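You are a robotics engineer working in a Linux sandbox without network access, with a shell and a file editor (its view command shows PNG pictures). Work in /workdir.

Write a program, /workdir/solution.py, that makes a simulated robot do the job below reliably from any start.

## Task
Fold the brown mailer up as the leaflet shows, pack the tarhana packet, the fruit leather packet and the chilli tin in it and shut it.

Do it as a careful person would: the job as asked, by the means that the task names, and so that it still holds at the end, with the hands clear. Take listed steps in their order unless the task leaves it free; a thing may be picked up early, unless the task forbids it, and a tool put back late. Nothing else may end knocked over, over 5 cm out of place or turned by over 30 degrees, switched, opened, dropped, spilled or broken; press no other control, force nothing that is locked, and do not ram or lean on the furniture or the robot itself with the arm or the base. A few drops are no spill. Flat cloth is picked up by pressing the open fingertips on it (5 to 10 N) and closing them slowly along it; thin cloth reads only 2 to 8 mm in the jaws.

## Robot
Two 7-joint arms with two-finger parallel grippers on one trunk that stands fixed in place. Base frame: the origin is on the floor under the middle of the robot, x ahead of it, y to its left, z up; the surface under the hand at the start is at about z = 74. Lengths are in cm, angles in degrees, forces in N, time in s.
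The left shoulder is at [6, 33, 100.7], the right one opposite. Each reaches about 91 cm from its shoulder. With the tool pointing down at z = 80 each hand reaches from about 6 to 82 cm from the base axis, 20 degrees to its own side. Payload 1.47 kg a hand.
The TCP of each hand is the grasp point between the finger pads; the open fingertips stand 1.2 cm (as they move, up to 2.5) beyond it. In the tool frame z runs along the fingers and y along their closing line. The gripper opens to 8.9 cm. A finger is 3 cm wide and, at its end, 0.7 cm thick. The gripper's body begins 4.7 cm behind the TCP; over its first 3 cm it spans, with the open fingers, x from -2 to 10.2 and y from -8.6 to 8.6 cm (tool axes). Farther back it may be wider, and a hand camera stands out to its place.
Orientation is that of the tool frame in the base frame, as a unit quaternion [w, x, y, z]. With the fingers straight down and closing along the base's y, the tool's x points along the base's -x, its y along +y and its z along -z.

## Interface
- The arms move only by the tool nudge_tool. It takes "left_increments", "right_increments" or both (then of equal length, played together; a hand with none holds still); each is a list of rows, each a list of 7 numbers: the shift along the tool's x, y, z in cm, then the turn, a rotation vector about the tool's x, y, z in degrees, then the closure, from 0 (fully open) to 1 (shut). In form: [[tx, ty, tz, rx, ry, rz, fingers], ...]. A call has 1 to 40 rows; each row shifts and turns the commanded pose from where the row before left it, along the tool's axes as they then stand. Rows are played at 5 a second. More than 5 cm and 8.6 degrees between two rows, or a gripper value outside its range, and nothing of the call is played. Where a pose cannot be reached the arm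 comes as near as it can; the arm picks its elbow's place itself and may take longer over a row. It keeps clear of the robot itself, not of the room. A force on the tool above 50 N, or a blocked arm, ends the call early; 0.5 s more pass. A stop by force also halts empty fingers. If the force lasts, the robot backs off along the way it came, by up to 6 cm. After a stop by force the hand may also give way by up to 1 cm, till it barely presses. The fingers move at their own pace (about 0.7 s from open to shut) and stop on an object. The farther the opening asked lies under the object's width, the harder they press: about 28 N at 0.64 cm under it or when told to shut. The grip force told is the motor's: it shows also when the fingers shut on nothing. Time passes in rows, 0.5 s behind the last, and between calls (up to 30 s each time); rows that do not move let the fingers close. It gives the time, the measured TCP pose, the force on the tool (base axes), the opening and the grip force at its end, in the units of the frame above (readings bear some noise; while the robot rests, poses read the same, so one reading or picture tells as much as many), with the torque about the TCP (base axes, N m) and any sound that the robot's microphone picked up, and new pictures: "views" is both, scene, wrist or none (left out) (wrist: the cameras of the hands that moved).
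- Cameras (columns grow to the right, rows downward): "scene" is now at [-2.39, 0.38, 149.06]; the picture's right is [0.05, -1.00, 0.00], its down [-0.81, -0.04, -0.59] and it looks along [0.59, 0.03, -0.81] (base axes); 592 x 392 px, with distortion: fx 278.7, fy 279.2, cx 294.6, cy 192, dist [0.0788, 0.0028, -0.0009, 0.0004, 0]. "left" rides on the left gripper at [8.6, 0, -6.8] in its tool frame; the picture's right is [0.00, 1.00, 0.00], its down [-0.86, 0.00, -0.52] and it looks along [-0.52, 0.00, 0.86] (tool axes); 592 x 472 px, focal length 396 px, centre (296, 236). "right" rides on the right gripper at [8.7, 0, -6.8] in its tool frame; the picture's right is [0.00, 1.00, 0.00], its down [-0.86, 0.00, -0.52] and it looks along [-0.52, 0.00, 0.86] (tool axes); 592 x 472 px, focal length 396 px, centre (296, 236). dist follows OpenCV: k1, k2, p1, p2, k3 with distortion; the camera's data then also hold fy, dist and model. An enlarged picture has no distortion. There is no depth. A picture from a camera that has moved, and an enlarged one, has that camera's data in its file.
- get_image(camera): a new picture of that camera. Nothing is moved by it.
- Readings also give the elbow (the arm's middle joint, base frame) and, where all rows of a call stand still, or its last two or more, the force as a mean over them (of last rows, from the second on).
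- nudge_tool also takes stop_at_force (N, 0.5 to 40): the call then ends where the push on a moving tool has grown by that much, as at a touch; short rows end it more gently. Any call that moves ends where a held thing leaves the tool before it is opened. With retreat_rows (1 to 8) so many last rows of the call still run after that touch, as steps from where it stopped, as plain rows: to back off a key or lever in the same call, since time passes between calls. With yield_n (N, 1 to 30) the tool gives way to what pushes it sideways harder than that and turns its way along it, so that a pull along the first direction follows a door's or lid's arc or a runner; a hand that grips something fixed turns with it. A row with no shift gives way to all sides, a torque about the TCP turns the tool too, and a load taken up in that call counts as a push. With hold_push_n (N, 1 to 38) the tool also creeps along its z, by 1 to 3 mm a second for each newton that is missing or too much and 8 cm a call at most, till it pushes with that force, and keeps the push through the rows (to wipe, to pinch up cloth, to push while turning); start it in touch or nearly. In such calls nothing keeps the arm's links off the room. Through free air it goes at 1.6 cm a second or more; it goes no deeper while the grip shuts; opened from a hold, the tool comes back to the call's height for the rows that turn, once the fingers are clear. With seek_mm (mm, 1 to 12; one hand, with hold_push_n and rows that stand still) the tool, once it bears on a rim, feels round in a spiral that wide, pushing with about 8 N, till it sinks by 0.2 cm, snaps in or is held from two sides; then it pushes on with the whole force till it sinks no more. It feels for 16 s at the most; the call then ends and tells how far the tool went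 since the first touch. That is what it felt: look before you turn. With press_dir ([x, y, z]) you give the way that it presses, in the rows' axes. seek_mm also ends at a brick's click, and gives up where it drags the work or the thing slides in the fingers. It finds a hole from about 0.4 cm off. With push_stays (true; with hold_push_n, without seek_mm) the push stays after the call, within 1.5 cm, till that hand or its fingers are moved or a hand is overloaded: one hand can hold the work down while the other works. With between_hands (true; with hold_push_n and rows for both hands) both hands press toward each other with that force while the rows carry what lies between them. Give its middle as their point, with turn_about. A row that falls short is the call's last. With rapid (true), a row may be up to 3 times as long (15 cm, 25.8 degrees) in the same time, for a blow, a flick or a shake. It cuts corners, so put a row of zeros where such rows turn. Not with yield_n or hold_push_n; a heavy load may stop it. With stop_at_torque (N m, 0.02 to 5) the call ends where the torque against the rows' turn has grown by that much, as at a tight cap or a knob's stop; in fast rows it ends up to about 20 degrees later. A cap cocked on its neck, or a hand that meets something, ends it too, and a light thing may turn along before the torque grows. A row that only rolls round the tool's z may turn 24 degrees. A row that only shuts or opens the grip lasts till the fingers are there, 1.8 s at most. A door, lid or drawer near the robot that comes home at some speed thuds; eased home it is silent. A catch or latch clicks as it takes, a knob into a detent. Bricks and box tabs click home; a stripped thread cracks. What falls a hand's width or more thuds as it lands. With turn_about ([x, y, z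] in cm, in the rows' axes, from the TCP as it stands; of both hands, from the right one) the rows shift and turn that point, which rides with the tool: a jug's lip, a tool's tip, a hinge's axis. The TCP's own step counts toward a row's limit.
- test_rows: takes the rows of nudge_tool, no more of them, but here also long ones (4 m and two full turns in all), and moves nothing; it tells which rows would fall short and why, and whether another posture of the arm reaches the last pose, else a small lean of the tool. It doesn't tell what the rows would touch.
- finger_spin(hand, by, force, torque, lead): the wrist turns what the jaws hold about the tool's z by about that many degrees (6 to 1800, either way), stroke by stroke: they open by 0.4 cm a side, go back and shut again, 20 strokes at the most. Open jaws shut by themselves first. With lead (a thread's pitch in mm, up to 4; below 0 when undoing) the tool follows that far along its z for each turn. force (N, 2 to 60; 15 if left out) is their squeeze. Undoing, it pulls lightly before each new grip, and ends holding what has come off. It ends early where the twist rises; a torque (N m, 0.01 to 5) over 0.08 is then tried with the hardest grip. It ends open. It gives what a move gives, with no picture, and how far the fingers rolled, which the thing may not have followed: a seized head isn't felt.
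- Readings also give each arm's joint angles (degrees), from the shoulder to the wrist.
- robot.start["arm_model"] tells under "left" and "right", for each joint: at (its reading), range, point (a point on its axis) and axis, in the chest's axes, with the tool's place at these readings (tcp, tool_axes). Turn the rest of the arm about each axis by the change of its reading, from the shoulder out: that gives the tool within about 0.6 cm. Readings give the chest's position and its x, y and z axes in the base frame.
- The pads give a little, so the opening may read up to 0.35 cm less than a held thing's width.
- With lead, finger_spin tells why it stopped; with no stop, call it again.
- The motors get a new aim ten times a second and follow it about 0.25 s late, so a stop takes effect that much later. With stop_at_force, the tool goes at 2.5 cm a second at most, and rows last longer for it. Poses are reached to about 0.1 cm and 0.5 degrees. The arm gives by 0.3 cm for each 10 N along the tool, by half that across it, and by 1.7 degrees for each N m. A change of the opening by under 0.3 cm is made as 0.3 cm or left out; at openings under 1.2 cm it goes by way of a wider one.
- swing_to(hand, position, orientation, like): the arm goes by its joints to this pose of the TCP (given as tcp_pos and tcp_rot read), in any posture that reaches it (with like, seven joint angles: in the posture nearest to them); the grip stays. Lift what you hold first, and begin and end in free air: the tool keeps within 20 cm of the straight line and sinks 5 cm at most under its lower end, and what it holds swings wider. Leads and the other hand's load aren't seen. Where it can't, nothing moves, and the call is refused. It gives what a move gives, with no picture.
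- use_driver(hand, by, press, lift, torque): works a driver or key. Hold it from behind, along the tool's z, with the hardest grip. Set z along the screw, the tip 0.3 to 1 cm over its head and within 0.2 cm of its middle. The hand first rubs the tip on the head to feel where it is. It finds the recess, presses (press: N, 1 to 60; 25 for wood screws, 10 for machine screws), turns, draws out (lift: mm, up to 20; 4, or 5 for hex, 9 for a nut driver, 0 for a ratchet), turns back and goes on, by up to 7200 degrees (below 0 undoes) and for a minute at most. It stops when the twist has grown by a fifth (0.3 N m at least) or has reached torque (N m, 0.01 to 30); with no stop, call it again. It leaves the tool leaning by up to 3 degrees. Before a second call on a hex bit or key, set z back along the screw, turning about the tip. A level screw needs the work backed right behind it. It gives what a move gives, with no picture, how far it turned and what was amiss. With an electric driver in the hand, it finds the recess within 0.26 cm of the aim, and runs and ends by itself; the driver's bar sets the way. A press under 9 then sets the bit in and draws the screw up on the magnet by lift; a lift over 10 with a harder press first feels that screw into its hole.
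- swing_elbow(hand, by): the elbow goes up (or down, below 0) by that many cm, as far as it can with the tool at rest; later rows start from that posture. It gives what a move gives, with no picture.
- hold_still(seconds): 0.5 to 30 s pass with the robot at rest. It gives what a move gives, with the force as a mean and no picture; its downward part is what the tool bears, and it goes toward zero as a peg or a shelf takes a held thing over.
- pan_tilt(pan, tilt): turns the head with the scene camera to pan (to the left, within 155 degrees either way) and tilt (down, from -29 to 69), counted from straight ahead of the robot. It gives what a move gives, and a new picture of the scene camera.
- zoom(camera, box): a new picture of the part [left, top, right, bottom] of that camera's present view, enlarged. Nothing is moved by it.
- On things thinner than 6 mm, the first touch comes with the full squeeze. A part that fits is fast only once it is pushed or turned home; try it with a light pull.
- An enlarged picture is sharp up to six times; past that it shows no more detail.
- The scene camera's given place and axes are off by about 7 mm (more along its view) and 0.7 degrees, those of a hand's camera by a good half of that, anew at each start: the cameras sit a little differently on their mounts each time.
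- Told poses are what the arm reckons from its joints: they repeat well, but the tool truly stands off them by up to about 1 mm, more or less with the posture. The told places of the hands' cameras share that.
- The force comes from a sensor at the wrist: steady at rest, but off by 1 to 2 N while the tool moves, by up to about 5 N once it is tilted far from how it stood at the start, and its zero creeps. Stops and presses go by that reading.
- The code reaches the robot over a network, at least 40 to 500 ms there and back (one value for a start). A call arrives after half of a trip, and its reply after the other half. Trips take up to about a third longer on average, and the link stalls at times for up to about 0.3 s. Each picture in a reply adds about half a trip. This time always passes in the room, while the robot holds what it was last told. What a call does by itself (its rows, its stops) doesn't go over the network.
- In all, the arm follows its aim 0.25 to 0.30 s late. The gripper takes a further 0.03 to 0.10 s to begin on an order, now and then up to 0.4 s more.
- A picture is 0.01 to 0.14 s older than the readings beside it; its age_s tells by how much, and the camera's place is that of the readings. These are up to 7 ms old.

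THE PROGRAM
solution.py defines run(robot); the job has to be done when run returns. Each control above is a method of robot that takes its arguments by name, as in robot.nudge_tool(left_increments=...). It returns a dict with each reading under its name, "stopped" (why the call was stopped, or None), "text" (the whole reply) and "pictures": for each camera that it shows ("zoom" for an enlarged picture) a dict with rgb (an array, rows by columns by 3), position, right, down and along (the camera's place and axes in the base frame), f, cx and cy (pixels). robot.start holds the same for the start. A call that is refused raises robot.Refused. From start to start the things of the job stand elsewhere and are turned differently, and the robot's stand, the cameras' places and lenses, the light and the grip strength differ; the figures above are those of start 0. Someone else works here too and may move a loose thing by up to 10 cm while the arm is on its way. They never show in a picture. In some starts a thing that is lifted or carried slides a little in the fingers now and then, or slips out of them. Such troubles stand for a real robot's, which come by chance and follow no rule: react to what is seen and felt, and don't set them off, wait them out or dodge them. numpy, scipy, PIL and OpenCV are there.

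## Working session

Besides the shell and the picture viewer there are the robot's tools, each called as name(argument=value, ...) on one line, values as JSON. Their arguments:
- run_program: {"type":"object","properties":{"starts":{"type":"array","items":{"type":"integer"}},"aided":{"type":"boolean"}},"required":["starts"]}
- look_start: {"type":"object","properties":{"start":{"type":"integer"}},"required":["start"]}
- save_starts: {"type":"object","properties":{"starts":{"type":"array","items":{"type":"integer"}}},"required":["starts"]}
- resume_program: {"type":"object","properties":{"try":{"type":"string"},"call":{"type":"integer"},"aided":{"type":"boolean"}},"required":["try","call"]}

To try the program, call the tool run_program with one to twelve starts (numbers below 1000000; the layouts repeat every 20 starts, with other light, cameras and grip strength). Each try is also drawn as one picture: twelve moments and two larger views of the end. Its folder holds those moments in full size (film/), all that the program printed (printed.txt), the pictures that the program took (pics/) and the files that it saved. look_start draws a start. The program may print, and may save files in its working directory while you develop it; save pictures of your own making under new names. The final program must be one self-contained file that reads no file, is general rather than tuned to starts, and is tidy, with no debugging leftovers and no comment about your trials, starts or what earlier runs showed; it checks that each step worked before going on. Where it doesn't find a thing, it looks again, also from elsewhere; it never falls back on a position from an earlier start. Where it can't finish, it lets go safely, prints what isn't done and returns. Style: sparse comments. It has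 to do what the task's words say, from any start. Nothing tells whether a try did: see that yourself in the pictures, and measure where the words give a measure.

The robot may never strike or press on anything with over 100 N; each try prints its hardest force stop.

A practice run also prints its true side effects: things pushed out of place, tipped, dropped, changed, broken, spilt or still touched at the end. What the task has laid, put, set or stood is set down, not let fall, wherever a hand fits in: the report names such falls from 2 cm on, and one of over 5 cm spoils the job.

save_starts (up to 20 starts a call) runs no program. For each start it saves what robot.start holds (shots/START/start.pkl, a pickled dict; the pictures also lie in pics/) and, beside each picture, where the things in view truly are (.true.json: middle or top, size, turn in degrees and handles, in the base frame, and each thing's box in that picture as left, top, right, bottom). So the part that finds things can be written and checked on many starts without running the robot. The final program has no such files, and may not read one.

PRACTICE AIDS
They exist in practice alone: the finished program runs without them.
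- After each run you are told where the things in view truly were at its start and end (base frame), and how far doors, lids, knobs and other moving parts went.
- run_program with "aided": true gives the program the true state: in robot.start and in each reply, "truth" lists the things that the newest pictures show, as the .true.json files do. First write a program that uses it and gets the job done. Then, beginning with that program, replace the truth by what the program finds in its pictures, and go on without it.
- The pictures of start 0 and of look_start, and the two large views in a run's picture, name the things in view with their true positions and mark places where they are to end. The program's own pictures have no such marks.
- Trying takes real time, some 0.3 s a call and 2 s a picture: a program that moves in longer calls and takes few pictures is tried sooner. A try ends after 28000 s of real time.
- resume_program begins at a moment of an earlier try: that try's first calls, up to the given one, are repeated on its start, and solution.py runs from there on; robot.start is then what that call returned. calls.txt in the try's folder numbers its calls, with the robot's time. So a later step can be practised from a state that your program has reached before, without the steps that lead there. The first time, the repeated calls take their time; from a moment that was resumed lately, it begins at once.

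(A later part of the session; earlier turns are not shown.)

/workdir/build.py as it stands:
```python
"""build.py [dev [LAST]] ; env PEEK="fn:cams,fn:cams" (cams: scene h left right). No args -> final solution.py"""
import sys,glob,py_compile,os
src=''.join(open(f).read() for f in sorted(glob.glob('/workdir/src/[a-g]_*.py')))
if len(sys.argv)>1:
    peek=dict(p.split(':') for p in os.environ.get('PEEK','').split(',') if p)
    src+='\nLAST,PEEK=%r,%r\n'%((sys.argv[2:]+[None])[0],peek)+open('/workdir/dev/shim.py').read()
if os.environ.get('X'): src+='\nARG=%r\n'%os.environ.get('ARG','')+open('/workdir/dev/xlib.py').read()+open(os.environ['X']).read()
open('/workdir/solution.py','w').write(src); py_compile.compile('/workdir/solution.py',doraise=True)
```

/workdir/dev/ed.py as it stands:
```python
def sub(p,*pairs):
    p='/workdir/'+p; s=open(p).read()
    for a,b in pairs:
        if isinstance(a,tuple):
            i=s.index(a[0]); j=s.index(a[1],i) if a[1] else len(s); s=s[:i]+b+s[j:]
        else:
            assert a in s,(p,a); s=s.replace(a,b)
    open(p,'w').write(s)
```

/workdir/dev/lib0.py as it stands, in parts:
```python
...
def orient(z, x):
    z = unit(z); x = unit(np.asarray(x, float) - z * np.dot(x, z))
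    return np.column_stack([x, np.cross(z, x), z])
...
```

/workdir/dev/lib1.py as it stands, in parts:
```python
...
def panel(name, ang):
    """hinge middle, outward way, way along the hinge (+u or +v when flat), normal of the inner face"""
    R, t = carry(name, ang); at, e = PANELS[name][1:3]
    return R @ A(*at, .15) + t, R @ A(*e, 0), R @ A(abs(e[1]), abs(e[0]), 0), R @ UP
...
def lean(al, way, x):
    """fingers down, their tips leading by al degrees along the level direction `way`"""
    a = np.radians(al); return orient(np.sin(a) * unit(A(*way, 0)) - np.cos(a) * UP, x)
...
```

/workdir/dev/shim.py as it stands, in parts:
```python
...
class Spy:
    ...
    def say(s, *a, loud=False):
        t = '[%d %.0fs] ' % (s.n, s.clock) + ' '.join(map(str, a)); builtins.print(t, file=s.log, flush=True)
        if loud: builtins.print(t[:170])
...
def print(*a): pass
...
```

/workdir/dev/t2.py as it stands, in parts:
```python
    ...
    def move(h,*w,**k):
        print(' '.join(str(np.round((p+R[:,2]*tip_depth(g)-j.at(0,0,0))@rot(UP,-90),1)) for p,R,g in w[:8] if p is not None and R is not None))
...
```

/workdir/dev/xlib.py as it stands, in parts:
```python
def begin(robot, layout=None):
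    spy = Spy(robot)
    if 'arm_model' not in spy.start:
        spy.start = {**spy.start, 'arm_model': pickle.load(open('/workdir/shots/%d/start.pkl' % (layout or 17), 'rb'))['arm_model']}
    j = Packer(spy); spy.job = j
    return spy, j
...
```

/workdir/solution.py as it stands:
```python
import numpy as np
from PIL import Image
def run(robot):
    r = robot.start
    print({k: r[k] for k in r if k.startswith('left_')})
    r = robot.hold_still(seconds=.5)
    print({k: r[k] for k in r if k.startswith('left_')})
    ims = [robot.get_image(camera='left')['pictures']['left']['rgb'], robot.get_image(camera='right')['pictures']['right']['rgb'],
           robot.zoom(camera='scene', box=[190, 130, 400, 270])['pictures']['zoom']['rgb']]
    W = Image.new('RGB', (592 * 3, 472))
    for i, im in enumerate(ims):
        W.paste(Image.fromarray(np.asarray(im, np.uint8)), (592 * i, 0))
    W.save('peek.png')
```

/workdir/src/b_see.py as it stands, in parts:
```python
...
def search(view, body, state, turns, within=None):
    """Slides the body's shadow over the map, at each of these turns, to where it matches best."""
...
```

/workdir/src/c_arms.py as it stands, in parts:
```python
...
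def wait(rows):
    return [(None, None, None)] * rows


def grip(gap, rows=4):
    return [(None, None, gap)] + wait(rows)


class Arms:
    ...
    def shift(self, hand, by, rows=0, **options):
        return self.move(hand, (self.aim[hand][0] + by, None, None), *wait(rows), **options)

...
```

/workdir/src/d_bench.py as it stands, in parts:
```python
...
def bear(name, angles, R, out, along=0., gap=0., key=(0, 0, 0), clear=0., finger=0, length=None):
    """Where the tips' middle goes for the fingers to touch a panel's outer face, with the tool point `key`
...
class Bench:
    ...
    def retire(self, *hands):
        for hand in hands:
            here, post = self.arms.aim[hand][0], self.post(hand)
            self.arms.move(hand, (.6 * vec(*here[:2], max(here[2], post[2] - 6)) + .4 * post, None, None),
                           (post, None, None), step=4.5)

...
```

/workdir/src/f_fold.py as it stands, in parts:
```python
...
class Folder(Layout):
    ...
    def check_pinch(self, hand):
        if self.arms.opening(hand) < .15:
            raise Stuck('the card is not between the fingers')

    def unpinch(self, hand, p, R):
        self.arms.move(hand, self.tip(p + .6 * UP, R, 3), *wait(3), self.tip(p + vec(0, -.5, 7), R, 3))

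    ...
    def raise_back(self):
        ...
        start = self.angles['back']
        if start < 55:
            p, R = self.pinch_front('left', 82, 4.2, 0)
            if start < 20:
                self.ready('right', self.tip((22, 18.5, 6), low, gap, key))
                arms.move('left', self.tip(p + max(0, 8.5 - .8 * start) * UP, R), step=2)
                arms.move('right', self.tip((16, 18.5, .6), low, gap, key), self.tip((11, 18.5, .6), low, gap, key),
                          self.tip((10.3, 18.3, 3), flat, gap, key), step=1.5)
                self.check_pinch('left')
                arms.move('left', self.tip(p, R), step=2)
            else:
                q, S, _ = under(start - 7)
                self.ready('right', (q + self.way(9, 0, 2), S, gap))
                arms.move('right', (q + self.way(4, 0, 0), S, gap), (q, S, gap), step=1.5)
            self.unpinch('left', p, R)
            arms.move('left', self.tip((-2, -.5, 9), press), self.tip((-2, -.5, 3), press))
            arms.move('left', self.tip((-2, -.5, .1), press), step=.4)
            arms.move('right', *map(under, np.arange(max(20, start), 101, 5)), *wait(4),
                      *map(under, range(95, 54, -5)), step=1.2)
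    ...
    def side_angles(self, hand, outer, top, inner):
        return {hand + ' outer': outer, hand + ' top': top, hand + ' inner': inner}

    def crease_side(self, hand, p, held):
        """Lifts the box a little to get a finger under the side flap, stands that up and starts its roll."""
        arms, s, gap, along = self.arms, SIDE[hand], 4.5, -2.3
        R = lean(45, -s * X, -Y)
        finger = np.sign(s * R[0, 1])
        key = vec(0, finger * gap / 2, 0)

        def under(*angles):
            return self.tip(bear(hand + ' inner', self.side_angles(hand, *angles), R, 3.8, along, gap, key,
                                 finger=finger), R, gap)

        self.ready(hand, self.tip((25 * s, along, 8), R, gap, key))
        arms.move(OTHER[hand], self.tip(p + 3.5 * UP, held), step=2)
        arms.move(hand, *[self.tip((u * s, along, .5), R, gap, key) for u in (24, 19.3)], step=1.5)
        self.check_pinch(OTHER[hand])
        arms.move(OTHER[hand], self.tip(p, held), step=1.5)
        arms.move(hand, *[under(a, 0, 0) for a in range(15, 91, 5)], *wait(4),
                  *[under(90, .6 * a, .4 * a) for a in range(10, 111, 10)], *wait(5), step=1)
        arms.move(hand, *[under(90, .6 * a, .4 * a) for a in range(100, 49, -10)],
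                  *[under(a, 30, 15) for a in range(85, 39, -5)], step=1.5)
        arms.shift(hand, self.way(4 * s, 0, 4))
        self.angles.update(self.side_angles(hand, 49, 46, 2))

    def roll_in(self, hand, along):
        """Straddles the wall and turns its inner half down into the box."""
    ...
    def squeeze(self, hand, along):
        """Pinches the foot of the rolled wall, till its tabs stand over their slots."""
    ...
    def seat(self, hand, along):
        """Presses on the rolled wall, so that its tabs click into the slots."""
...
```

resume_program(try="085_start500", call=239)

```text
start 500: the program ran to its end; ended at 526 s after 4 calls; force stops 0; side effects: pc box front is still touched; pc box right inner is still touched; picture: runs/086_start500/film.png
truly, at the start (base frame, cm): brown mailer middle [53.0, 5.2, 74.1], turned -136.0 degrees; tarhana packet middle [58.4, 33.3, 75.4], turned -119.0 degrees; brown mailer inside top [53.3, 4.9, 74.3], turned -136.0 degrees; fruit leather packet middle [46.6, 35.0, 75.0], turned 70.0 degrees; chilli tin middle [54.5, -32.4, 75.5], turned 66.0 degrees; brown mailer right inner wall middle [39.8, -7.4, 74.1], turned to 0.0 degrees (shut 90.0, open 0.0); brown mailer right wall top middle [42.0, -5.3, 74.1], turned to 0.0 degrees (shut 90.0, open 0.0); brown mailer front wall middle [46.9, 11.6, 74.1], turned to 0.0 degrees (shut 90.0, open 0.0); brown mailer right outer wall middle [44.2, -3.2, 74.1], turned to 0.0 degrees (shut 90.0, open 0.0); brown mailer left front ear middle [55.4, 19.6, 74.1], turned to -0.0 degrees (shut 90.0, open 0.0); brown mailer right front ear middle [38.5, 3.5, 74.1], turned to -0.0 degrees (shut 90.0, open 0.0); brown mailer right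 back ear middle [50.5, -9.3, 74.1], turned to 0.0 degrees (shut 90.0, open 0.0); brown mailer left outer wall middle [61.8, 13.5, 74.1], turned to 0.0 degrees (shut 90.0, open 0.0); brown mailer right lid wing middle [57.9, -14.8, 74.1], turned to 0.0 degrees (shut 90.0, open 0.0); brown mailer back wall middle [59.1, -1.3, 74.1], turned to -0.0 degrees (shut 90.0, open 0.0); brown mailer left wall top middle [64.0, 15.6, 74.1], turned to 0.0 degrees (shut 90.0, open 0.0)
truly, at the end (base frame, cm): brown mailer middle [44.0, 0.0, 74.8], turned -90.0 degrees; tarhana packet middle [44.6, 54.0, 75.4], turned -90.0 degrees; brown mailer inside top [44.4, 0.0, 74.9], turned -90.0 degrees; fruit leather packet middle [45.1, 41.1, 75.0], turned 79.0 degrees; chilli tin middle [45.0, -41.0, 75.5], turned 53.0 degrees; brown mailer right inner wall middle [44.2, -18.2, 75.6], turned to 1.8 degrees (shut 90.0, open 0.0); brown mailer right wall top middle [44.1, -15.2, 75.2], turned to 2.1 degrees (shut 90.0, open 0.0); brown mailer left front ear middle [40.5, 9.1, 78.2], turned to 88.1 degrees (shut 90.0, open 0.0); brown mailer front wall middle [37.8, 0.0, 78.2], turned to 82.3 degrees (shut 90.0, open 0.0); brown mailer right outer wall middle [44.1, -12.1, 75.0], turned to 4.1 degrees (shut 90.0, open 0.0); brown mailer right front ear middle [40.6, -9.0, 78.2], turned to 90.0 degrees (shut 90.0, open 0.0); brown mailer left outer wall middle [44.0, 12.1, 74.9], turned to 0.3 degrees (shut 90.0, open 0.0); brown mailer left back ear middle [47.9, 9.2, 77.2], turned to 86.1 degrees (shut 90.0, open 0.0); brown mailer right back ear middle [47.9, -9.1, 77.2], turned to 87.6 degrees (shut 90.0, open 0.0); brown mailer left wall top middle [44.0, 15.2, 74.9], turned to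 0.1 degrees (shut 90.0, open 0.0); brown mailer left lid wing middle [52.0, 10.2, 85.7], turned to 0.1 degrees (shut 90.0, open 0.0)
truly, parts that move: brown mailer right inner wall turns from 90 (shut) to 0 (open) degrees: 0 at the start, 0 to 1.8 on the way, 1.8 at the end; brown mailer right wall top turns from 90 (shut) to 0 (open) degrees: 0 at the start, 0 to 2.1 on the way, 2.1 at the end; brown mailer front wall turns from 90 (shut) to 0 (open) degrees: 0 at the start, 0 to 140 on the way, 82.3 at the end; brown mailer right outer wall turns from 90 (shut) to 0 (open) degrees: 0 at the start, 0 to 4.1 on the way, 4.1 at the end; brown mailer left front ear turns from 90 (shut) to 0 (open) degrees: -0 at the start, -11.2 to 151.4 on the way, 88.1 at the end; brown mailer right front ear turns from 90 (shut) to 0 (open) degrees: -0 at the start, -11.2 to 154.6 on the way, 90 at the end; brown mailer right back ear turns from 90 (shut) to 0 (open) degrees: 0 at the start, -59 to 150.4 on the way, 87.6 at the end; brown mailer left outer wall turns from 90 (shut) to 0 (open) degrees: 0 at the start, -0.1 to 2.1 on the way, 0.3 at the end
{'left_tcp_pos': [37.67, 6.56, 82.87], 'left_tcp_rot': [0.066, 0.704, 0.705, -0.056], 'left_ft_force': [-0.8, 0.9, -0.1], 'left_torque': [0.11, -0.08, 0.02], 'left_opening': 0.28, 'left_gripper_force': 25.2, 'left_joint angles': [16.3, -0.7, 21.6, 145.4, 15.6, 29.3, 114.7], 'left_elbow': [9.8, 29.89, 130.1]}
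{'left_tcp_pos': [37.68, 6.46, 82.87], 'left_tcp_rot': [0.068, 0.704, 0.705, -0.057], 'left_ft_force': [-0.3, 0.0, 0.3], 'left_mean force': [-0.4, 0.42, 0.28], 'left_torque': [0.11, -0.07, 0.04], 'left_opening': 0.28, 'left_gripper_force': 24.8, 'left_joint angles': [16.4, -0.7, 21.6, 145.5, 16.0, 29.1, 114.4], 'left_elbow': [9.8, 29.89, 130.1]}
```

View /workdir/runs/086_start500/peek.png

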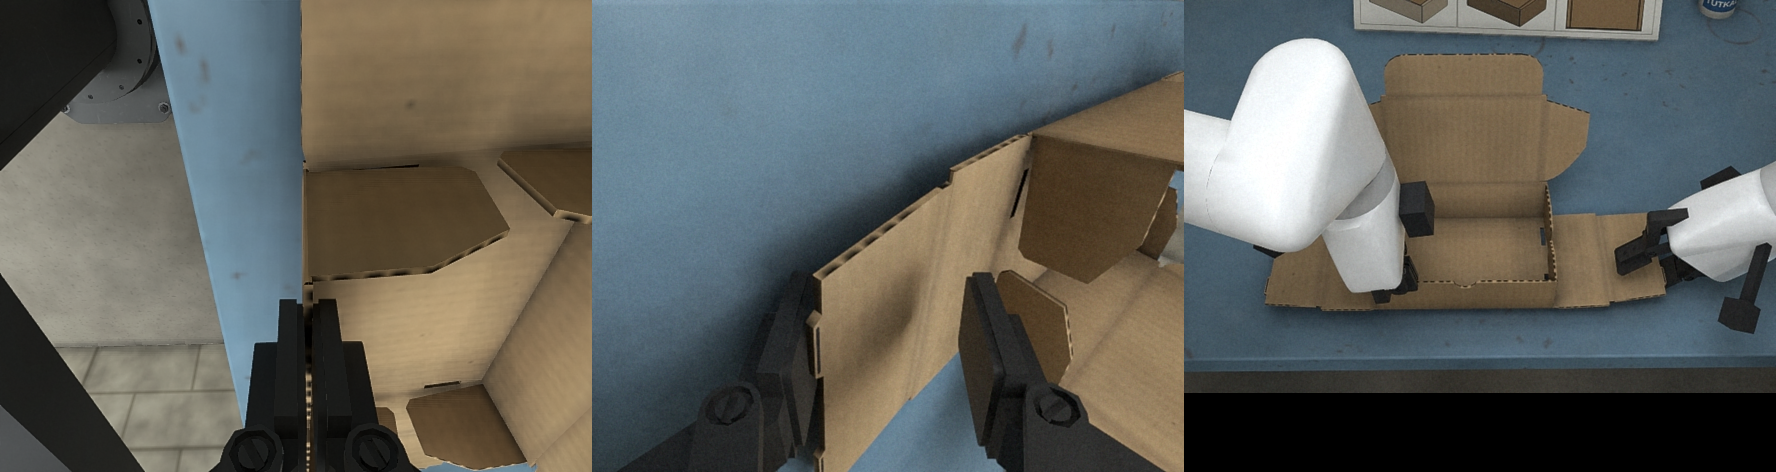

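```bash
cd /workdir && cp sol_v5.py solution.py; cat dev/lg.py; cat dev/shim.py | head -60; ls runs | tail -30; sed -n '/def play/,/def move/p' src/c_arms.py; sed -n '/def let_go/,/^    def [a-k]/p' src/*.py | head -50
```

```text
"""lg.py RUN START STAGE [maxlines] : compact log of one stage"""
import sys,re,glob
run,start,stage=sys.argv[1:4]; n=int(sys.argv[4]) if len(sys.argv)>4 else 60; skip=int(sys.argv[5]) if len(sys.argv)>5 else 0
L=open(glob.glob('/workdir/runs/%s_start%s/log.txt'%(run,start))[0]).read().split('\n')
ends=[i for i,l in enumerate(L) if '] ==' in l]
for a,b in zip([-1]+ends,ends):
    if ('== '+stage) in L[b]:
        out=[]
        for l in L[a+1:b+1]:
            if re.search(r'/(ready|retire|rise)\S* [lr] e',l) and 'OFF' not in l: continue
            l=re.sub(r'\[ *-?\d+( +-?\d+){6}\]','',l); l=re.sub(r' +',' ',l); l=re.sub(r' \d+s\]',']',l)
            out.append(l[:170])
        print('\n'.join(out[skip:skip+n]))


import pickle, traceback, builtins
np.set_printoptions(precision=1, suppress=True, linewidth=200)
NAMES = {'front wall': 'front', 'back wall': 'back', 'lid': 'lid', 'tuck flap': 'flap'}
for h_ in SIDE:
    NAMES.update({h_ + ' front ear': h_ + ' front ear', h_ + ' back ear': h_ + ' back ear', h_ + ' outer wall': h_ + ' outer',
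                  h_ + ' wall top': h_ + ' top', h_ + ' inner wall': h_ + ' inner', h_ + ' lid wing': h_ + ' wing'})
def short(n): return {'front': 'F', 'back': 'B', 'lid': 'lid', 'flap': 'flap'}.get(n) or ''.join(w[0] for w in n.split())
class Spy:
    def __init__(s, robot):
        s.r, s.start, s.n, s.T, s.fresh, s.pics, s.job, s.log = robot, robot.start, 0, {}, [], [], None, open('log.txt', 'w')
        s.clock, s.Refused, s.stage, s.quiet = 0, robot.Refused, 'start', False
    def say(s, *a, loud=False):
        t = '[%d %.0fs] ' % (s.n, s.clock) + ' '.join(map(str, a)); builtins.print(t, file=s.log, flush=True)
        if loud: builtins.print(t[:170])
    def __getattr__(s, name):
        def call(**kw):
            s.n += 1
            try: r = getattr(s.r, name)(**kw)
            except Exception as e: s.say('REFUSED', name, str(e)[:300]); raise
            s.clock = r.get('clock', s.clock)
            if r.get('truth') and r.get('pictures'):
                s.fresh = [t['name'] for t in r['truth']]; s.T.update({t['name']: t for t in r['truth']})
            fn = '/'.join([f.name for f in traceback.extract_stack()[-9:-1] if f.name not in ('move', 'play', 'shift', 'run', 'w', '<module>', 'attempt', 'spied', 'main')][-3:])
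            for k, p in r.get('pictures', {}).items():
                q = dict(p); q['rgb'] = cv2.imencode('.jpg', p['rgb'][..., ::-1], [1, 97, cv2.IMWRITE_JPEG_SAMPLING_FACTOR, cv2.IMWRITE_JPEG_SAMPLING_FACTOR_444])[1].tobytes()
                s.pics.append(dict(n=s.n, cam=k, pic=q, truth=r.get('truth'), pose=s.job.pose, angles=dict(s.job.angles), mounts=dict(s.job.mounts), stage=s.stage, fn=fn, edge=s.job.edge))
            if r.get('heard'): s.say('heard', r['heard'], fn)
            if r.get('stopped') and 'as much as was asked' not in r['stopped']: s.say('STOP', fn, r['stopped'][:110])
            for l in r.get('text', '').split('\n'):
                if l and l.split(':')[0] not in r and not l.startswith(('truth', 'pic', 'stopped')): s.say('LINE', fn, l[:200])
            if name == 'nudge_tool':
                for h in SIDE:
                    if h + '_increments' in kw:
                        e = vec(*r[h + '_tcp_pos']) - s.job.arms.aim[h][0]; F = vec(*r[h + '_ft_force']); j = r[h + '_joint angles']
                        odd = not r['stopped'] and np.linalg.norm(e) > .5 + np.linalg.norm(F) / 18
                        s.say('   ', fn, h[0], 'e', e, 'F', F, 'o', r[h + '_opening'], r[h + '_gripper_force'], np.round(j).astype(int), 'OFF' if odd else '')
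            return r
        return call
    def truth(s, all=False):
        m = s.T.get('brown mailer'); j = s.job
        if j.pose is None: return 'no pose'
        o = 'pose %s (B%.0f lid%.0f)' % (j.pose, j.angles['back'], j.angles['lid'])
        if not m: return o + ' ' + ' '.join('%s=%.0f' % (short(k), a) for k, a in j.angles.items() if a and k not in ('back', 'lid'))
        o += ' err %s' % wrap(j.pose - vec(*m['centre'][:2], m['yaw']))
        for n, k in NAMES.items():
            t = s.T.get('brown mailer ' + n)
            if t and 'brown mailer ' + n in s.fresh and (abs(t['now'] - j.angles[k]) > 2.5 or k in ('back', 'lid') and t['now'] > 5): o += ' %s=%.0f/%.0f' % (short(k), t['now'], j.angles[k])
        return o
    def local(s, item):
        t, m = s.T.get(item.name), s.T.get('brown mailer')
        if t and m: return np.r_[(vec(*t['centre']) - vec(*m['centre'][:2], TABLE)) @ rot(UP, m['yaw']), wrap(t['yaw'] - m['yaw'] - 90, 180), t.get('tilt', 0)]
def watch(name):
    f = getattr(Packer, name)
    def w(self, *a, **k):
        r = f(self, *a, **k); spy = self.robot
        if name == 'locate': spy.say('locate', spy.truth())
        elif name == 'moved': spy.say('moved', r, spy.truth())
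        elif name == 'pick':
077_start418
078_start408
079_start408
080_start408
081_start408
082_start408
083_start408
084_start408
084_start409
084_start411
084_start412
084_start413
084_start414
084_start415
084_start416
084_start417
084_start419
085_start500
085_start501
085_start502
085_start503
085_start504
085_start505
085_start506
085_start507
085_start508
085_start509
085_start510
085_start518
086_start500
    def play(self, ways, step=3., turn=8., spare=3, **options):
        """Runs the ways of one or both hands; gives the reason if a force stopped them."""
        paths = {hand: self.steps(hand, way, step, turn) for hand, way in ways.items()}
        count = max(map(len, paths.values()))
        for first in range(0, count, 40):
            rows, last = {}, min(first + 40, count) - 1
            for hand, path in paths.items():
                rows[hand + '_increments'] = []
                for k in range(first, last + 1):
                    (p, R), (q, S, gap) = self.aim[hand], path[min(k, len(path) - 1)]
                    closure = np.clip(1 - gap / WIDE, 0, 1)
                    rows[hand + '_increments'].append([*map(float, (*(R.T @ (q - p)), *turn_between(R, S), closure))])
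                    self.aim[hand], self.gap[hand] = (q, S), gap
            aims = {hand: [(*self.aim[hand], None)] for hand in SIDE}
            stopped = self.note(self.robot.nudge_tool(**rows, **options))['stopped']
            short = [hand for hand in paths if self.lags(hand)]
            if stopped:
                self.sync()
                row = re.search(r'row (\d+)', stopped)
                last = min(last, first + int(row.group(1)) - 1) if row else last
                self.gap.update({hand: path[min(last, len(path) - 1)][2] for hand, path in paths.items()})
                if 'left the tool' not in stopped or not spare:
                    return stopped
            elif short:
                self.aim.update({hand: self.pose(hand) for hand in short})
                if not spare:
                    raise Stuck('the %s hand fell short of its way' % short[0])
            if stopped or short:
                aims.update({hand: path[min(last, len(path) - 1):] for hand, path in paths.items()})
                return self.play(aims, min(step, 1.5) + .01, turn, spare - 1, **options)

    def lags(self, hand):
        """Whether the hand stands farther from its aim than the arm's give explains."""
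        (p, R), (q, S) = self.aim[hand], self.pose(hand)
        return (np.linalg.norm(p - q) > .7 + np.linalg.norm(self.force(hand)) / 18
                or np.linalg.norm(turn_between(R, S)) > 6)

    def move(self, hand, *way, **options):
    def let_go(self):
        """Puts back what is carried, loosens the fingers and draws both hands back the way they point."""
        arms = self.arms
        arms.sync()
        if self.load:
            self.put_back(*self.load)
        for hand in sorted(SIDE, key=lambda hand: -arms.opening(hand)):
            p, R = arms.aim[hand]
            if p[2] < TABLE + 21:
                gap = min(arms.opening(hand) + 2, WIDE) if arms.opening(hand) > .15 else 0
                arms.move(hand, (p - .3 * R[:, 2], R, gap), *wait(3))
                arms.move(hand, (p - 8 * R[:, 2] + UP, R, gap), step=.5, stop_at_force=15)
            arms.rise(hand, 24)
        if self.pose is not None:
            self.retire(*SIDE)

    def stand_aside(self):
        for hand, s in SIDE.items():
            self.arms.rise(hand, 26)
            self.arms.swing(hand, vec(28, -52 * s, TABLE + 28), lean(0, X, X))

    def view(self, camera):
        view = View(self.robot.get_image(camera=camera)['pictures'][camera], camera, self.mounts)
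        if camera == 'scene':
            self.scene = view
        return view

    def close_up(self, points):
```

```bash
cd /workdir && python3 dev/lg.py 084 412 fold_side 14 | cut -c1-120; echo; python3 dev/lg.py 084 412 raise_back 16 | cut -c1-120; python3 - <<'E'
import glob,re
A=[];B=[]
for f in sorted(glob.glob('/workdir/runs/0[678]*/log.txt')):
    L=open(f).read().split('\n')
    for name,out in (('crease_side',A),('raise_back',B)):
        rows=[(re.search(r'%s ([lr]) e \[(.*?)\] F \[(.*?)\]'%name,l)) for l in L]
        rows=[(m.group(1),[float(x) for x in m.group(3).split()]) for m in rows if m]
        for a,b,c in zip(rows,rows[1:],rows[2:]):
            if a[0]==c[0]!=b[0] and (name=='crease_side' or not out or out[-1][0]!=f): out.append((f,c[1][2]))
import numpy as np
for X in (A,B):
    v=np.array([x[1] for x in X]); print(len(v),np.percentile(v,[0,10,50,90,95]),np.sort(v)[-12:])
E
grep -n "^def grip" -A3 src/*.py; grep -n "^def wait" -A3 src/*.py; sed -n '/def steps/,/def play/p' src/c_arms.py
```

```text
[228] locate pose [ 46.4 0. -90.4] (B90 lid0) F=81 lfe=88 lbe=88 rfe=88 rbe=88
[233] fold_side/pinch_front l e [-0. -0. -0.] F [-0.1 0.6 0.1] o 4.0 0.1 
[234] fold_side/pinch_front l e [-0. 0. 0.1] F [ 0.3 -0.5 2.2] o 0.29 25.1 
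[235] fold_side/pinch_front l e [-0. -0. 0.1] F [-0.5 1.4 4. ] o 0.29 25.1 
[239] fold_side/crease_side l e [ 0. 0.1 -0.1] F [-0.2 0.2 -0.2] o 0.29 25.1 
[240] fold_side/crease_side r e [-0.1 -0.1 0.1] F [-0.1 1.1 -0.6] o 4.52 0.0 
[241] fold_side/crease_side l e [ 0. -0. 0.1] F [-0.4 1.2 4.1] o 0.29 24.8 
[242] fold_side/crease_side r e [-0.1 -0.1 0.2] F [-0.3 -0.2 2.6] o 4.47 0.1 
[243] fold_side/crease_side r e [-0.1 -0.1 0.2] F [-0.4 0.1 2.3] o 4.47 0.1 
[244] fold_side/crease_side r e [-0.1 -0.2 0.1] F [-0.3 1.3 -0.6] o 4.52 0.1 
[245] fold_side/crease_side r e [-0.2 -0.1 0.1] F [-0.2 0.6 -0.8] o 4.52 0.1 
[249] fold_side/roll_in r e [-0. 0. 0.] F [ 0. 0.7 -0.4] o 6.19 0.0 
[250] fold_side/roll_in r e [0.1 0. 0.1] F [-0.3 0.5 0.9] o 6.24 0.6 
[251] fold_side/roll_in r e [0. 0.1 0.2] F [0.2 1.5 1.7] o 3.04 0.8 
[261] locate pose [ 46.4 -0. -89.8] (B91 lid0) F=90 lfe=88 lbe=88 rfe=88 rbe=88 ro=90 rt=90 ri=90
[266] fold_side/pinch_front r e [0. 0. 0.1] F [ 0.1 0.3 -0.7] o 4.0 0.0 
[267] fold_side/pinch_front r e [0.1 0.1 0.2] F [-2. -1.5 6.2] o 0.29 25.6 
[268] fold_side/pinch_front r e [0.1 0.1 0.2] F [-0.1 1.3 2.5] o 0.29 25.1 
[272] fold_side/crease_side r e [-0.1 -0.1 -0.2] F [ 0.3 0.5 -1.2] o 0.29 25.3 
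[273] fold_side/crease_side l e [ 0.1 0.1 -0. ] F [-0.1 1.4 0. ] o 4.47 0.0 
[274] fold_side/crease_side r e [ 0. -0. 0.2] F [-2.2 -1.8 8. ] o 0.29 25.2 
[275] fold_side/crease_side l e [0.1 0.1 0.1] F [0.7 2.4 2.6] o 4.47 0.0 
[276] fold_side/crease_side l e [0.1 0.1 0. ] F [0.2 1.5 2.3] o 4.47 0.2 
[277] fold_side/crease_side l e [0. 0.1 0. ] F [0.5 1. 0. ] o 4.47 0.0 
[278] fold_side/crease_side l e [ 0. 0.1 -0. ] F [ 0.9 1.1 -0.1] o 4.47 0.0 
[282] fold_side/roll_in l e [ 0.1 -0. -0.1] F [-0.1 0.5 0. ] o 6.24 0.2 
[283] fold_side/roll_in l e [0.1 0. 0. ] F [0. 0.1 1.1] o 6.24 0.6 
[284] fold_side/roll_in l e [ 0.3 -0. 0.1] F [0.4 1.2 4. ] o 3.04 1.7 

[118] locate pose [ 45.4 -6. -90.2] (B0 lid0) F=81
[123] raise_back/pinch_front l e [0.1 0. 0.1] F [-0.1 -0.3 0.3] o 4.0 0.0 
[124] raise_back/pinch_front l e [ 0.1 -0. 0.2] F [-0.1 0. 2.2] o 0.29 24.8 
[125] raise_back/pinch_front l e [ 0.1 -0. 0.2] F [-0.2 0.3 2.8] o 0.29 25.6 
[129] raise_back l e [-0. 0.1 -0.1] F [ 0. -0.4 -0.7] o 0.29 25.3 
[130] raise_back r e [ 0. 0.1 -0. ] F [-0.5 1.6 -0.7] o 4.99 0.2 
[131] raise_back l e [0. 0.1 0.2] F [-1.6 0.8 6.1] o 0.29 25.7 
[132] raise_back/unpinch l e [-0. 0.1 -0.1] F [ 0.1 -0.3 -0.3] o 2.99 0.2 
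[133] raise_back l e [-0. 0. -0.1] F [0.5 0.6 0.1] o 0.0 22.7 
[134] raise_back l e [ 0.1 -0. 0.9] F [-5.5 3.9 22.3] o 0.0 22.2 
[135] raise_back r e [-0.1 0.1 -0.1] F [-0.2 1.2 -0.2] o 4.99 0.5 
[136] raise_back l e [-0. 0. -0.3] F [0.1 0.9 0.1] o 0.0 22.7 
[137] raise_back/hold/touch l e [ 0. 0.1 -0.1] F [ 0.5 0.8 -0.3] o 0.0 23.0 
[138] raise_back/hold/touch l e [0. 0. 0.6] F [0.6 0.7 0.5] o 0.0 22.2 
[139] raise_back/hold l e [ 0. -0. 1.] F [-8.9 3.5 26.3] o 0.0 22.4 
[140] raise_back r e [ 0. 0. -0.] F [-0.4 1.2 -0.2] o 4.99 0.0 
280 [-0.6   1.2   3.3   7.31  8.71] [ 9.   9.5  9.8 10.9 11.1 11.2 11.4 11.6 12.5 12.7 13.2 28. ]
68 [-1.     0.47   3.5    7.56   9.045] [ 6.9  7.   7.1  7.1  7.5  7.7  8.   8.2  9.5 11.2 11.6 14.5]
src/c_arms.py:19:def grip(gap, rows=4):
src/c_arms.py-20-    return [(None, None, gap)] + wait(rows)
src/c_arms.py-21-
src/c_arms.py-22-
src/c_arms.py:15:def wait(rows):
src/c_arms.py-16-    return [(None, None, None)] * rows
src/c_arms.py-17-
src/c_arms.py-18-
    def steps(self, hand, way, step, turn):
        (p, R), gap, out = self.aim[hand], self.gap[hand], []
        for point in way:
            q, S, g = (old if new is None else new for old, new in zip((p, R, gap), point))
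            r = turn_between(R, S)
            n = max(1, int(np.ceil(max(np.linalg.norm(q - p) / step, np.linalg.norm(r) / turn) - 1e-6)))
            out += [(p + (q - p) * f, R @ cv2.Rodrigues(np.radians(r * f))[0], gap + (g - gap) * f)
                    for f in np.arange(1, n + 1) / n]
            p, R, gap = q, S, g
        return out

    def play(self, ways, step=3., turn=8., spare=3, **options):
```

```bash
cd /workdir && python3 - <<'E'
import sys; sys.path.insert(0,'dev')
from ed import sub
sub('src/f_fold.py',
('''    def unpinch(self, hand, p, R):
''','''    def lower(self, hand, p, R):
        """Sets the lifted mailer down by touch; if it has slid in the fingers, they take it afresh."""
        self.check_pinch(hand)
        if self.arms.move(hand, self.tip(p, R), step=.4, stop_at_force=14):
            self.arms.move(hand, *grip(4), self.tip(p + .5 * UP, R, 4), self.tip(p, R), *wait(4), step=1)
            self.check_pinch(hand)

    def unpinch(self, hand, p, R):
'''),
('''                self.check_pinch('left')
                arms.move('left', self.tip(p, R), step=2)
''','''                self.lower('left', p, R)
'''),
('''        self.check_pinch(OTHER[hand])
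        arms.move(OTHER[hand], self.tip(p, held), step=1.5)
''','''        self.lower(OTHER[hand], p, held)
'''))
E
cat dev/xlib.py | head -30
cat > dev/x9.py <<'E'
def run(robot):
    spy, j = begin(robot, 0); arms = j.arms
    j.pose, j.edge, j.calibrated = vec(44, 0, -90), 35., True
    j.angles.update({'front': 81, 'back': 90, **{h + e: 88 for h in SIDE for e in (' front ear', ' back ear')}})
    j.room = np.where(MAP[..., 0] < j.edge + 38, 20., 0)
    arms.gap['left'] = 0
    s = SIDE['left']
    hinge, out, _, _ = panel('front', {'front': 89})
    p, R = hinge + 3 * out + 6 * s * X, orient(-out - .18 * s * X, s * X)
    spy.say('aim', j.tip(p + 3.5 * UP, R)[0], arms.aim['left'][0], loud=True)
    j.lower('left', p, R)
    j.crease_side('right', p, R) if 0 else None
    hand = 'right'; s = 1 * SIDE[hand]; gap, along = 4.5, -2.3
    S = lean(45, -s * X, -Y); finger = np.sign(s * S[0, 1]); key = vec(0, finger * gap / 2, 0)
    def under(*angles):
        return j.tip(bear(hand + ' inner', j.side_angles(hand, *angles), S, 3.8, along, gap, key, finger=finger), S, gap)
    arms.move(hand, *[under(a, 0, 0) for a in range(15, 91, 5)], *wait(4), *[under(90, .6 * a, .4 * a) for a in range(10, 111, 10)], *wait(5), step=1)
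    arms.move(hand, *[under(90, .6 * a, .4 * a) for a in range(100, 49, -10)], *[under(a, 30, 15) for a in range(85, 39, -5)], step=1.5)
    arms.shift(hand, j.way(4 * s, 0, 4))
    j.angles.update(j.side_angles(hand, 49, 46, 2)); arms.clicks = 0
    j.roll_in(hand, -.8); j.squeeze(hand, -.8); j.seat(hand, -1.5)
    j.unpinch('left', p, R); j.retire(*SIDE)
    spy.say('clicks', arms.clicks, loud=True)
E
X=dev/x9.py python3 build.py dev
```

```text
def begin(robot, layout=None):
    spy = Spy(robot)
    if 'arm_model' not in spy.start:
        spy.start = {**spy.start, 'arm_model': pickle.load(open('/workdir/shots/%d/start.pkl' % (layout or 17), 'rb'))['arm_model']}
    j = Packer(spy); spy.job = j
    return spy, j
def look(spy, tag, names, cams=('scene',)):
    T = {}
    for c in cams:
        spy.get_image(camera=c); T.update({n: spy.T[n] for n in spy.fresh})
    a = spy.job.arms
    spy.say(tag, ' '.join('%s=%.0f' % (short(k), T['brown mailer ' + n]['now']) for n, k in NAMES.items() if 'brown mailer ' + n in T and any(w in k for w in names)),
            ' '.join('%s o%.2f g%.0f F%s' % (h[0], a.opening(h), a.read[h + '_gripper_force'], a.force(h)) for h in SIDE if a.opening(h) > .4), 'ck', a.clicks, loud=True)
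def trueB(spy):
    m=spy.T['brown mailer']
    for n in ('back wall','lid','tuck flap','left lid wing','right lid wing'):
        if 'brown mailer '+n in spy.fresh:
            p=(vec(*spy.T['brown mailer '+n]['centre'])-vec(*m['centre']))@rot(UP,m['yaw'])
            return round(bearing((p[1]-6.15,p[2])),1)
def resume(robot):
    src, n = eval(ARG)[:2]
    spy, j = begin(robot, int(src.split('start')[1]) % 20)
    P = [p for p in pickle.load(open('/workdir/runs/%s/pics.pkl' % src, 'rb')) if p['n'] > n][0]
    j.pose, j.edge, j.calibrated = P['pose'], P['edge'], True; j.angles.update(P['angles']); j.mounts.update(P['mounts'])
    for h in SIDE:
        if j.arms.gap[h] < .15: j.arms.gap[h] = 0
    j.view('scene')
    return spy,j
```

resume_program(try="085_start500", call=239)

```text
start 500: the program ran to its end; ended at 587 s after 21 calls; force stops 0; side effects: none; picture: runs/087_start500/film.png
truly, at the start (base frame, cm): brown mailer middle [53.0, 5.2, 74.1], turned -136.0 degrees; tarhana packet middle [58.4, 33.3, 75.4], turned -119.0 degrees; brown mailer inside top [53.3, 4.9, 74.3], turned -136.0 degrees; fruit leather packet middle [46.6, 35.0, 75.0], turned 70.0 degrees; chilli tin middle [54.5, -32.4, 75.5], turned 66.0 degrees; brown mailer right inner wall middle [39.8, -7.4, 74.1], turned to 0.0 degrees (shut 90.0, open 0.0); brown mailer right wall top middle [42.0, -5.3, 74.1], turned to 0.0 degrees (shut 90.0, open 0.0); brown mailer front wall middle [46.9, 11.6, 74.1], turned to 0.0 degrees (shut 90.0, open 0.0); brown mailer right outer wall middle [44.2, -3.2, 74.1], turned to 0.0 degrees (shut 90.0, open 0.0); brown mailer left front ear middle [55.4, 19.6, 74.1], turned to -0.0 degrees (shut 90.0, open 0.0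); brown mailer right front ear middle [38.5, 3.5, 74.1], turned to -0.0 degrees (shut 90.0, open 0.0); brown mailer right back ear middle [50.5, -9.3, 74.1], turned to 0.0 degrees (shut 90.0, open 0.0); brown mailer left outer wall middle [61.8, 13.5, 74.1], turned to 0.0 degrees (shut 90.0, open 0.0); brown mailer right lid wing middle [57.9, -14.8, 74.1], turned to 0.0 degrees (shut 90.0, open 0.0); brown mailer back wall middle [59.1, -1.3, 74.1], turned to -0.0 degrees (shut 90.0, open 0.0); brown mailer left wall top middle [64.0, 15.6, 74.1], turned to 0.0 degrees (shut 90.0, open 0.0)
truly, at the end (base frame, cm): brown mailer middle [43.9, 0.0, 74.1], turned -90.0 degrees; tarhana packet middle [44.6, 54.0, 75.4], turned -90.0 degrees; brown mailer inside top [44.3, 0.0, 74.3], turned -90.0 degrees; fruit leather packet middle [45.1, 41.1, 75.0], turned 79.0 degrees; chilli tin middle [45.0, -41.0, 75.5], turned 53.0 degrees; brown mailer right lid wing middle [50.3, -10.3, 85.8], turned to 1.0 degrees (shut 90.0, open 0.0); brown mailer left lid wing middle [50.4, 10.2, 85.8], turned to 0.1 degrees (shut 90.0, open 0.0); brown mailer right wall top middle [43.8, -9.1, 79.7], turned to 87.7 degrees (shut 90.0, open 0.0); brown mailer tuck flap middle [50.6, -0.1, 94.0], turned to 0.0 degrees (shut 90.0, open 0.0); brown mailer left inner wall middle [43.9, 18.2, 74.3], turned to 0.1 degrees (shut 90.0, open 0.0); brown mailer left wall top middle [43.9, 15.2, 74.2], turned to 0.1 degrees (shut 90.0, open 0.0); brown mailer right outer wall middle [43.8, -9.4, 76.9], turned to 89.5 degrees (shut 90.0, open 0.0); brown mailer right front ear middle [40.4, -9.0, 76.8], turned to 89.5 degrees (shut 90.0, open 0.0); brown mailer left front ear middle [40.4, 9.1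, 76.8], turned to 88.1 degrees (shut 90.0, open 0.0); brown mailer right inner wall middle [43.8, -8.7, 77.0], turned to 91.5 degrees (shut 90.0, open 0.0); brown mailer right back ear middle [47.4, -9.1, 76.9], turned to 89.5 degrees (shut 90.0, open 0.0)
truly, parts that move: brown mailer right inner wall turns from 90 (shut) to 0 (open) degrees: 0 at the start, 0 to 109 on the way, 91.5 at the end; brown mailer right wall top turns from 90 (shut) to 0 (open) degrees: 0 at the start, 0 to 98.2 on the way, 87.7 at the end; brown mailer front wall turns from 90 (shut) to 0 (open) degrees: 0 at the start, 0 to 89.4 on the way, 88.9 at the end; brown mailer right outer wall turns from 90 (shut) to 0 (open) degrees: 0 at the start, 0 to 90.4 on the way, 89.5 at the end; brown mailer left front ear turns from 90 (shut) to 0 (open) degrees: -0 at the start, -0 to 88.1 on the way, 88.1 at the end; brown mailer right front ear turns from 90 (shut) to 0 (open) degrees: -0 at the start, -0 to 90 on the way, 89.5 at the end; brown mailer right back ear turns from 90 (shut) to 0 (open) degrees: 0 at the start, 0 to 90.4 on the way, 89.5 at the end; brown mailer left outer wall turns from 90 (shut) to 0 (open) degrees: 0 at the start, 0 to 1 on the way, 0.8 at the end
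[0 0s] aim [37.8  6.4 83. ] [37.7  6.6 82.9]
[21 587s] clicks 2
```

```bash
cd /workdir && cut -c1-150 runs/087_start500/log.txt | head -30
```

```text
[0 0s] aim [37.8  6.4 83. ] [37.7  6.6 82.9]
[1 526s]     _run_module_as_main/_run_code/lower l e [ 0.  -0.   1.9] F [-0.4  0.   1. ] o 0.28 25.1 [ 16   2  22 146  16  26 114] 
[2 531s]     _run_module_as_main/_run_code/lower l e [-0.1  0.   0. ] F [-0.4  1.5  3.6] o 0.28 25.5 [ 17   5  22 146  14  22 115] 
[3 540s]     _run_module_as_main/_run_code r e [-0.   0.   0.1] F [-0.7 -0.7  2.6] o 4.44 0.0 [  7   7  19 141  78  38 139] 
[4 541s]     _run_module_as_main/_run_code r e [ 0.  -0.   0.1] F [-0.6 -0.6  2.6] o 4.44 0.1 [  7   7  19 141  78  38 139] 
[5 545s]     _run_module_as_main/_run_code r e [ 0.  0. -0.] F [-0.5 -0.7  0.3] o 4.48 0.1 [ -1  -1  11 146  66  50 138] 
[6 546s]     _run_module_as_main/_run_code r e [-0.1 -0.1 -0. ] F [-0.6 -0.3  0.1] o 4.48 0.0 [ -6  -8   6 146  57  58 142] 
[7 548s]     roll_in/ready/ready r e [-0.1  0.   0. ] F [-0.7 -0.9  0.1] o 6.2 0.1 [-11 -19   0 139  45  77 151] 
[9 557s]     roll_in/ready/ready r e [ 0.  0. -0.] F [ 0.1 -0.7  0.4] o 6.2 0.0 [  13  -14    2  144   16   46 -167] 
[10 559s]     _run_module_as_main/_run_code/roll_in r e [-0. -0. -0.] F [-0.3 -0.7  0.3] o 6.2 0.1 [  15   -4    2  148   21   32 -171] 
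[11 564s]     _run_module_as_main/_run_code/roll_in r e [ 0.1 -0.   0. ] F [0.  0.  1.7] o 6.2 0.7 [  22    6   10  141   18   26 -155] 
[12 568s] STOP _run_module_as_main/_run_code/roll_in stopped in row 15 (right hand): the held thing left the tool; the commanded pose is now the measu
[12 568s]     _run_module_as_main/_run_code/roll_in r e [0.1 0.  0. ] F [0.  0.2 1.2] o 3.04 0.5 [  27   15    6  134   -3   31 -144] 
[13 570s]     roll_in l e [-0. -0. -0.] F [-0.4 -1.1  0.4] o 0.28 24.8 [ 17   5  22 146  14  22 115] 
[13 570s]     roll_in r e [0.1 0.1 0.1] F [-0.1  0.   1. ] o 3.08 0.8 [  27   15    6  133   -3   31 -144] 
[14 573s]     _run_module_as_main/_run_code/squeeze r e [ 0.1 -0.   0.3] F [ 0.9 -2.1  4.8] o 0.92 20.6 [  27   14    6  134   -3   31 -145] 
[15 575s]     _run_module_as_main/_run_code/squeeze r e [-0.  0.  0.] F [0.  0.1 0.5] o 3.04 0.0 [  26    5    7  133   -1   42 -146] 
[16 577s]     _run_module_as_main/_run_code/seat r e [0.  0.  0.1] F [ 0.  -0.6  0.4] o 0.0 20.7 [  26    6    8  135   -2   39 -145] 
[17 580s] heard click, click _run_module_as_main/_run_code/seat
[17 580s]     _run_module_as_main/_run_code/seat r e [0.  0.1 1.8] F [-0.8 -0.2  2.4] o 0.0 22.4 [  26    7    8  135   -2   38 -145] 
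[18 581s]     _run_module_as_main/_run_code/seat r e [-0.  -0.1 -0. ] F [ 0.  -0.2  0.2] o 0.0 20.2 [  25    3    8  133    0   44 -146] 
[19 583s]     _run_module_as_main/_run_code/unpinch l e [0.1 0.  0. ] F [-0.3 -0.7  0.4] o 3.0 0.2 [ 17  -7  21 144  17  36 114] 
[20 585s]     _run_module_as_main/_run_code/retire l e [-0.  0. -0.] F [-0.6 -0.3  0.4] o 3.0 0.0 [  6 -25   2 136  12  66  93] 
[21 587s]     _run_module_as_main/_run_code/retire r e [ 0.  -0.1 -0. ] F [-0.1 -0.5  0.5] o 0.0 20.2 [  18  -22   -3  133   -1   69 -165] 
[21 587s] clicks 2
```

```bash
cd /workdir && python3 build.py && cp solution.py sol_v6.py && diff sol_v5.py sol_v6.py; awk 'length>120' solution.py | wc -l
```

```text
1072a1073,1079
>     def lower(self, hand, p, R):
>         """Sets the lifted mailer down by touch; if it has slid in the fingers, they take it afresh."""
>         self.check_pinch(hand)
>         if self.arms.move(hand, self.tip(p, R), step=.4, stop_at_force=14):
>             self.arms.move(hand, *grip(4), self.tip(p + .5 * UP, R, 4), self.tip(p, R), *wait(4), step=1)
>             self.check_pinch(hand)
> 
1124,1125c1131
<                 self.check_pinch('left')
<                 arms.move('left', self.tip(p, R), step=2)
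---
>                 self.lower('left', p, R)
1234,1235c1240
<         self.check_pinch(OTHER[hand])
<         arms.move(OTHER[hand], self.tip(p, held), step=1.5)
---
>         self.lower(OTHER[hand], p, held)
0
```

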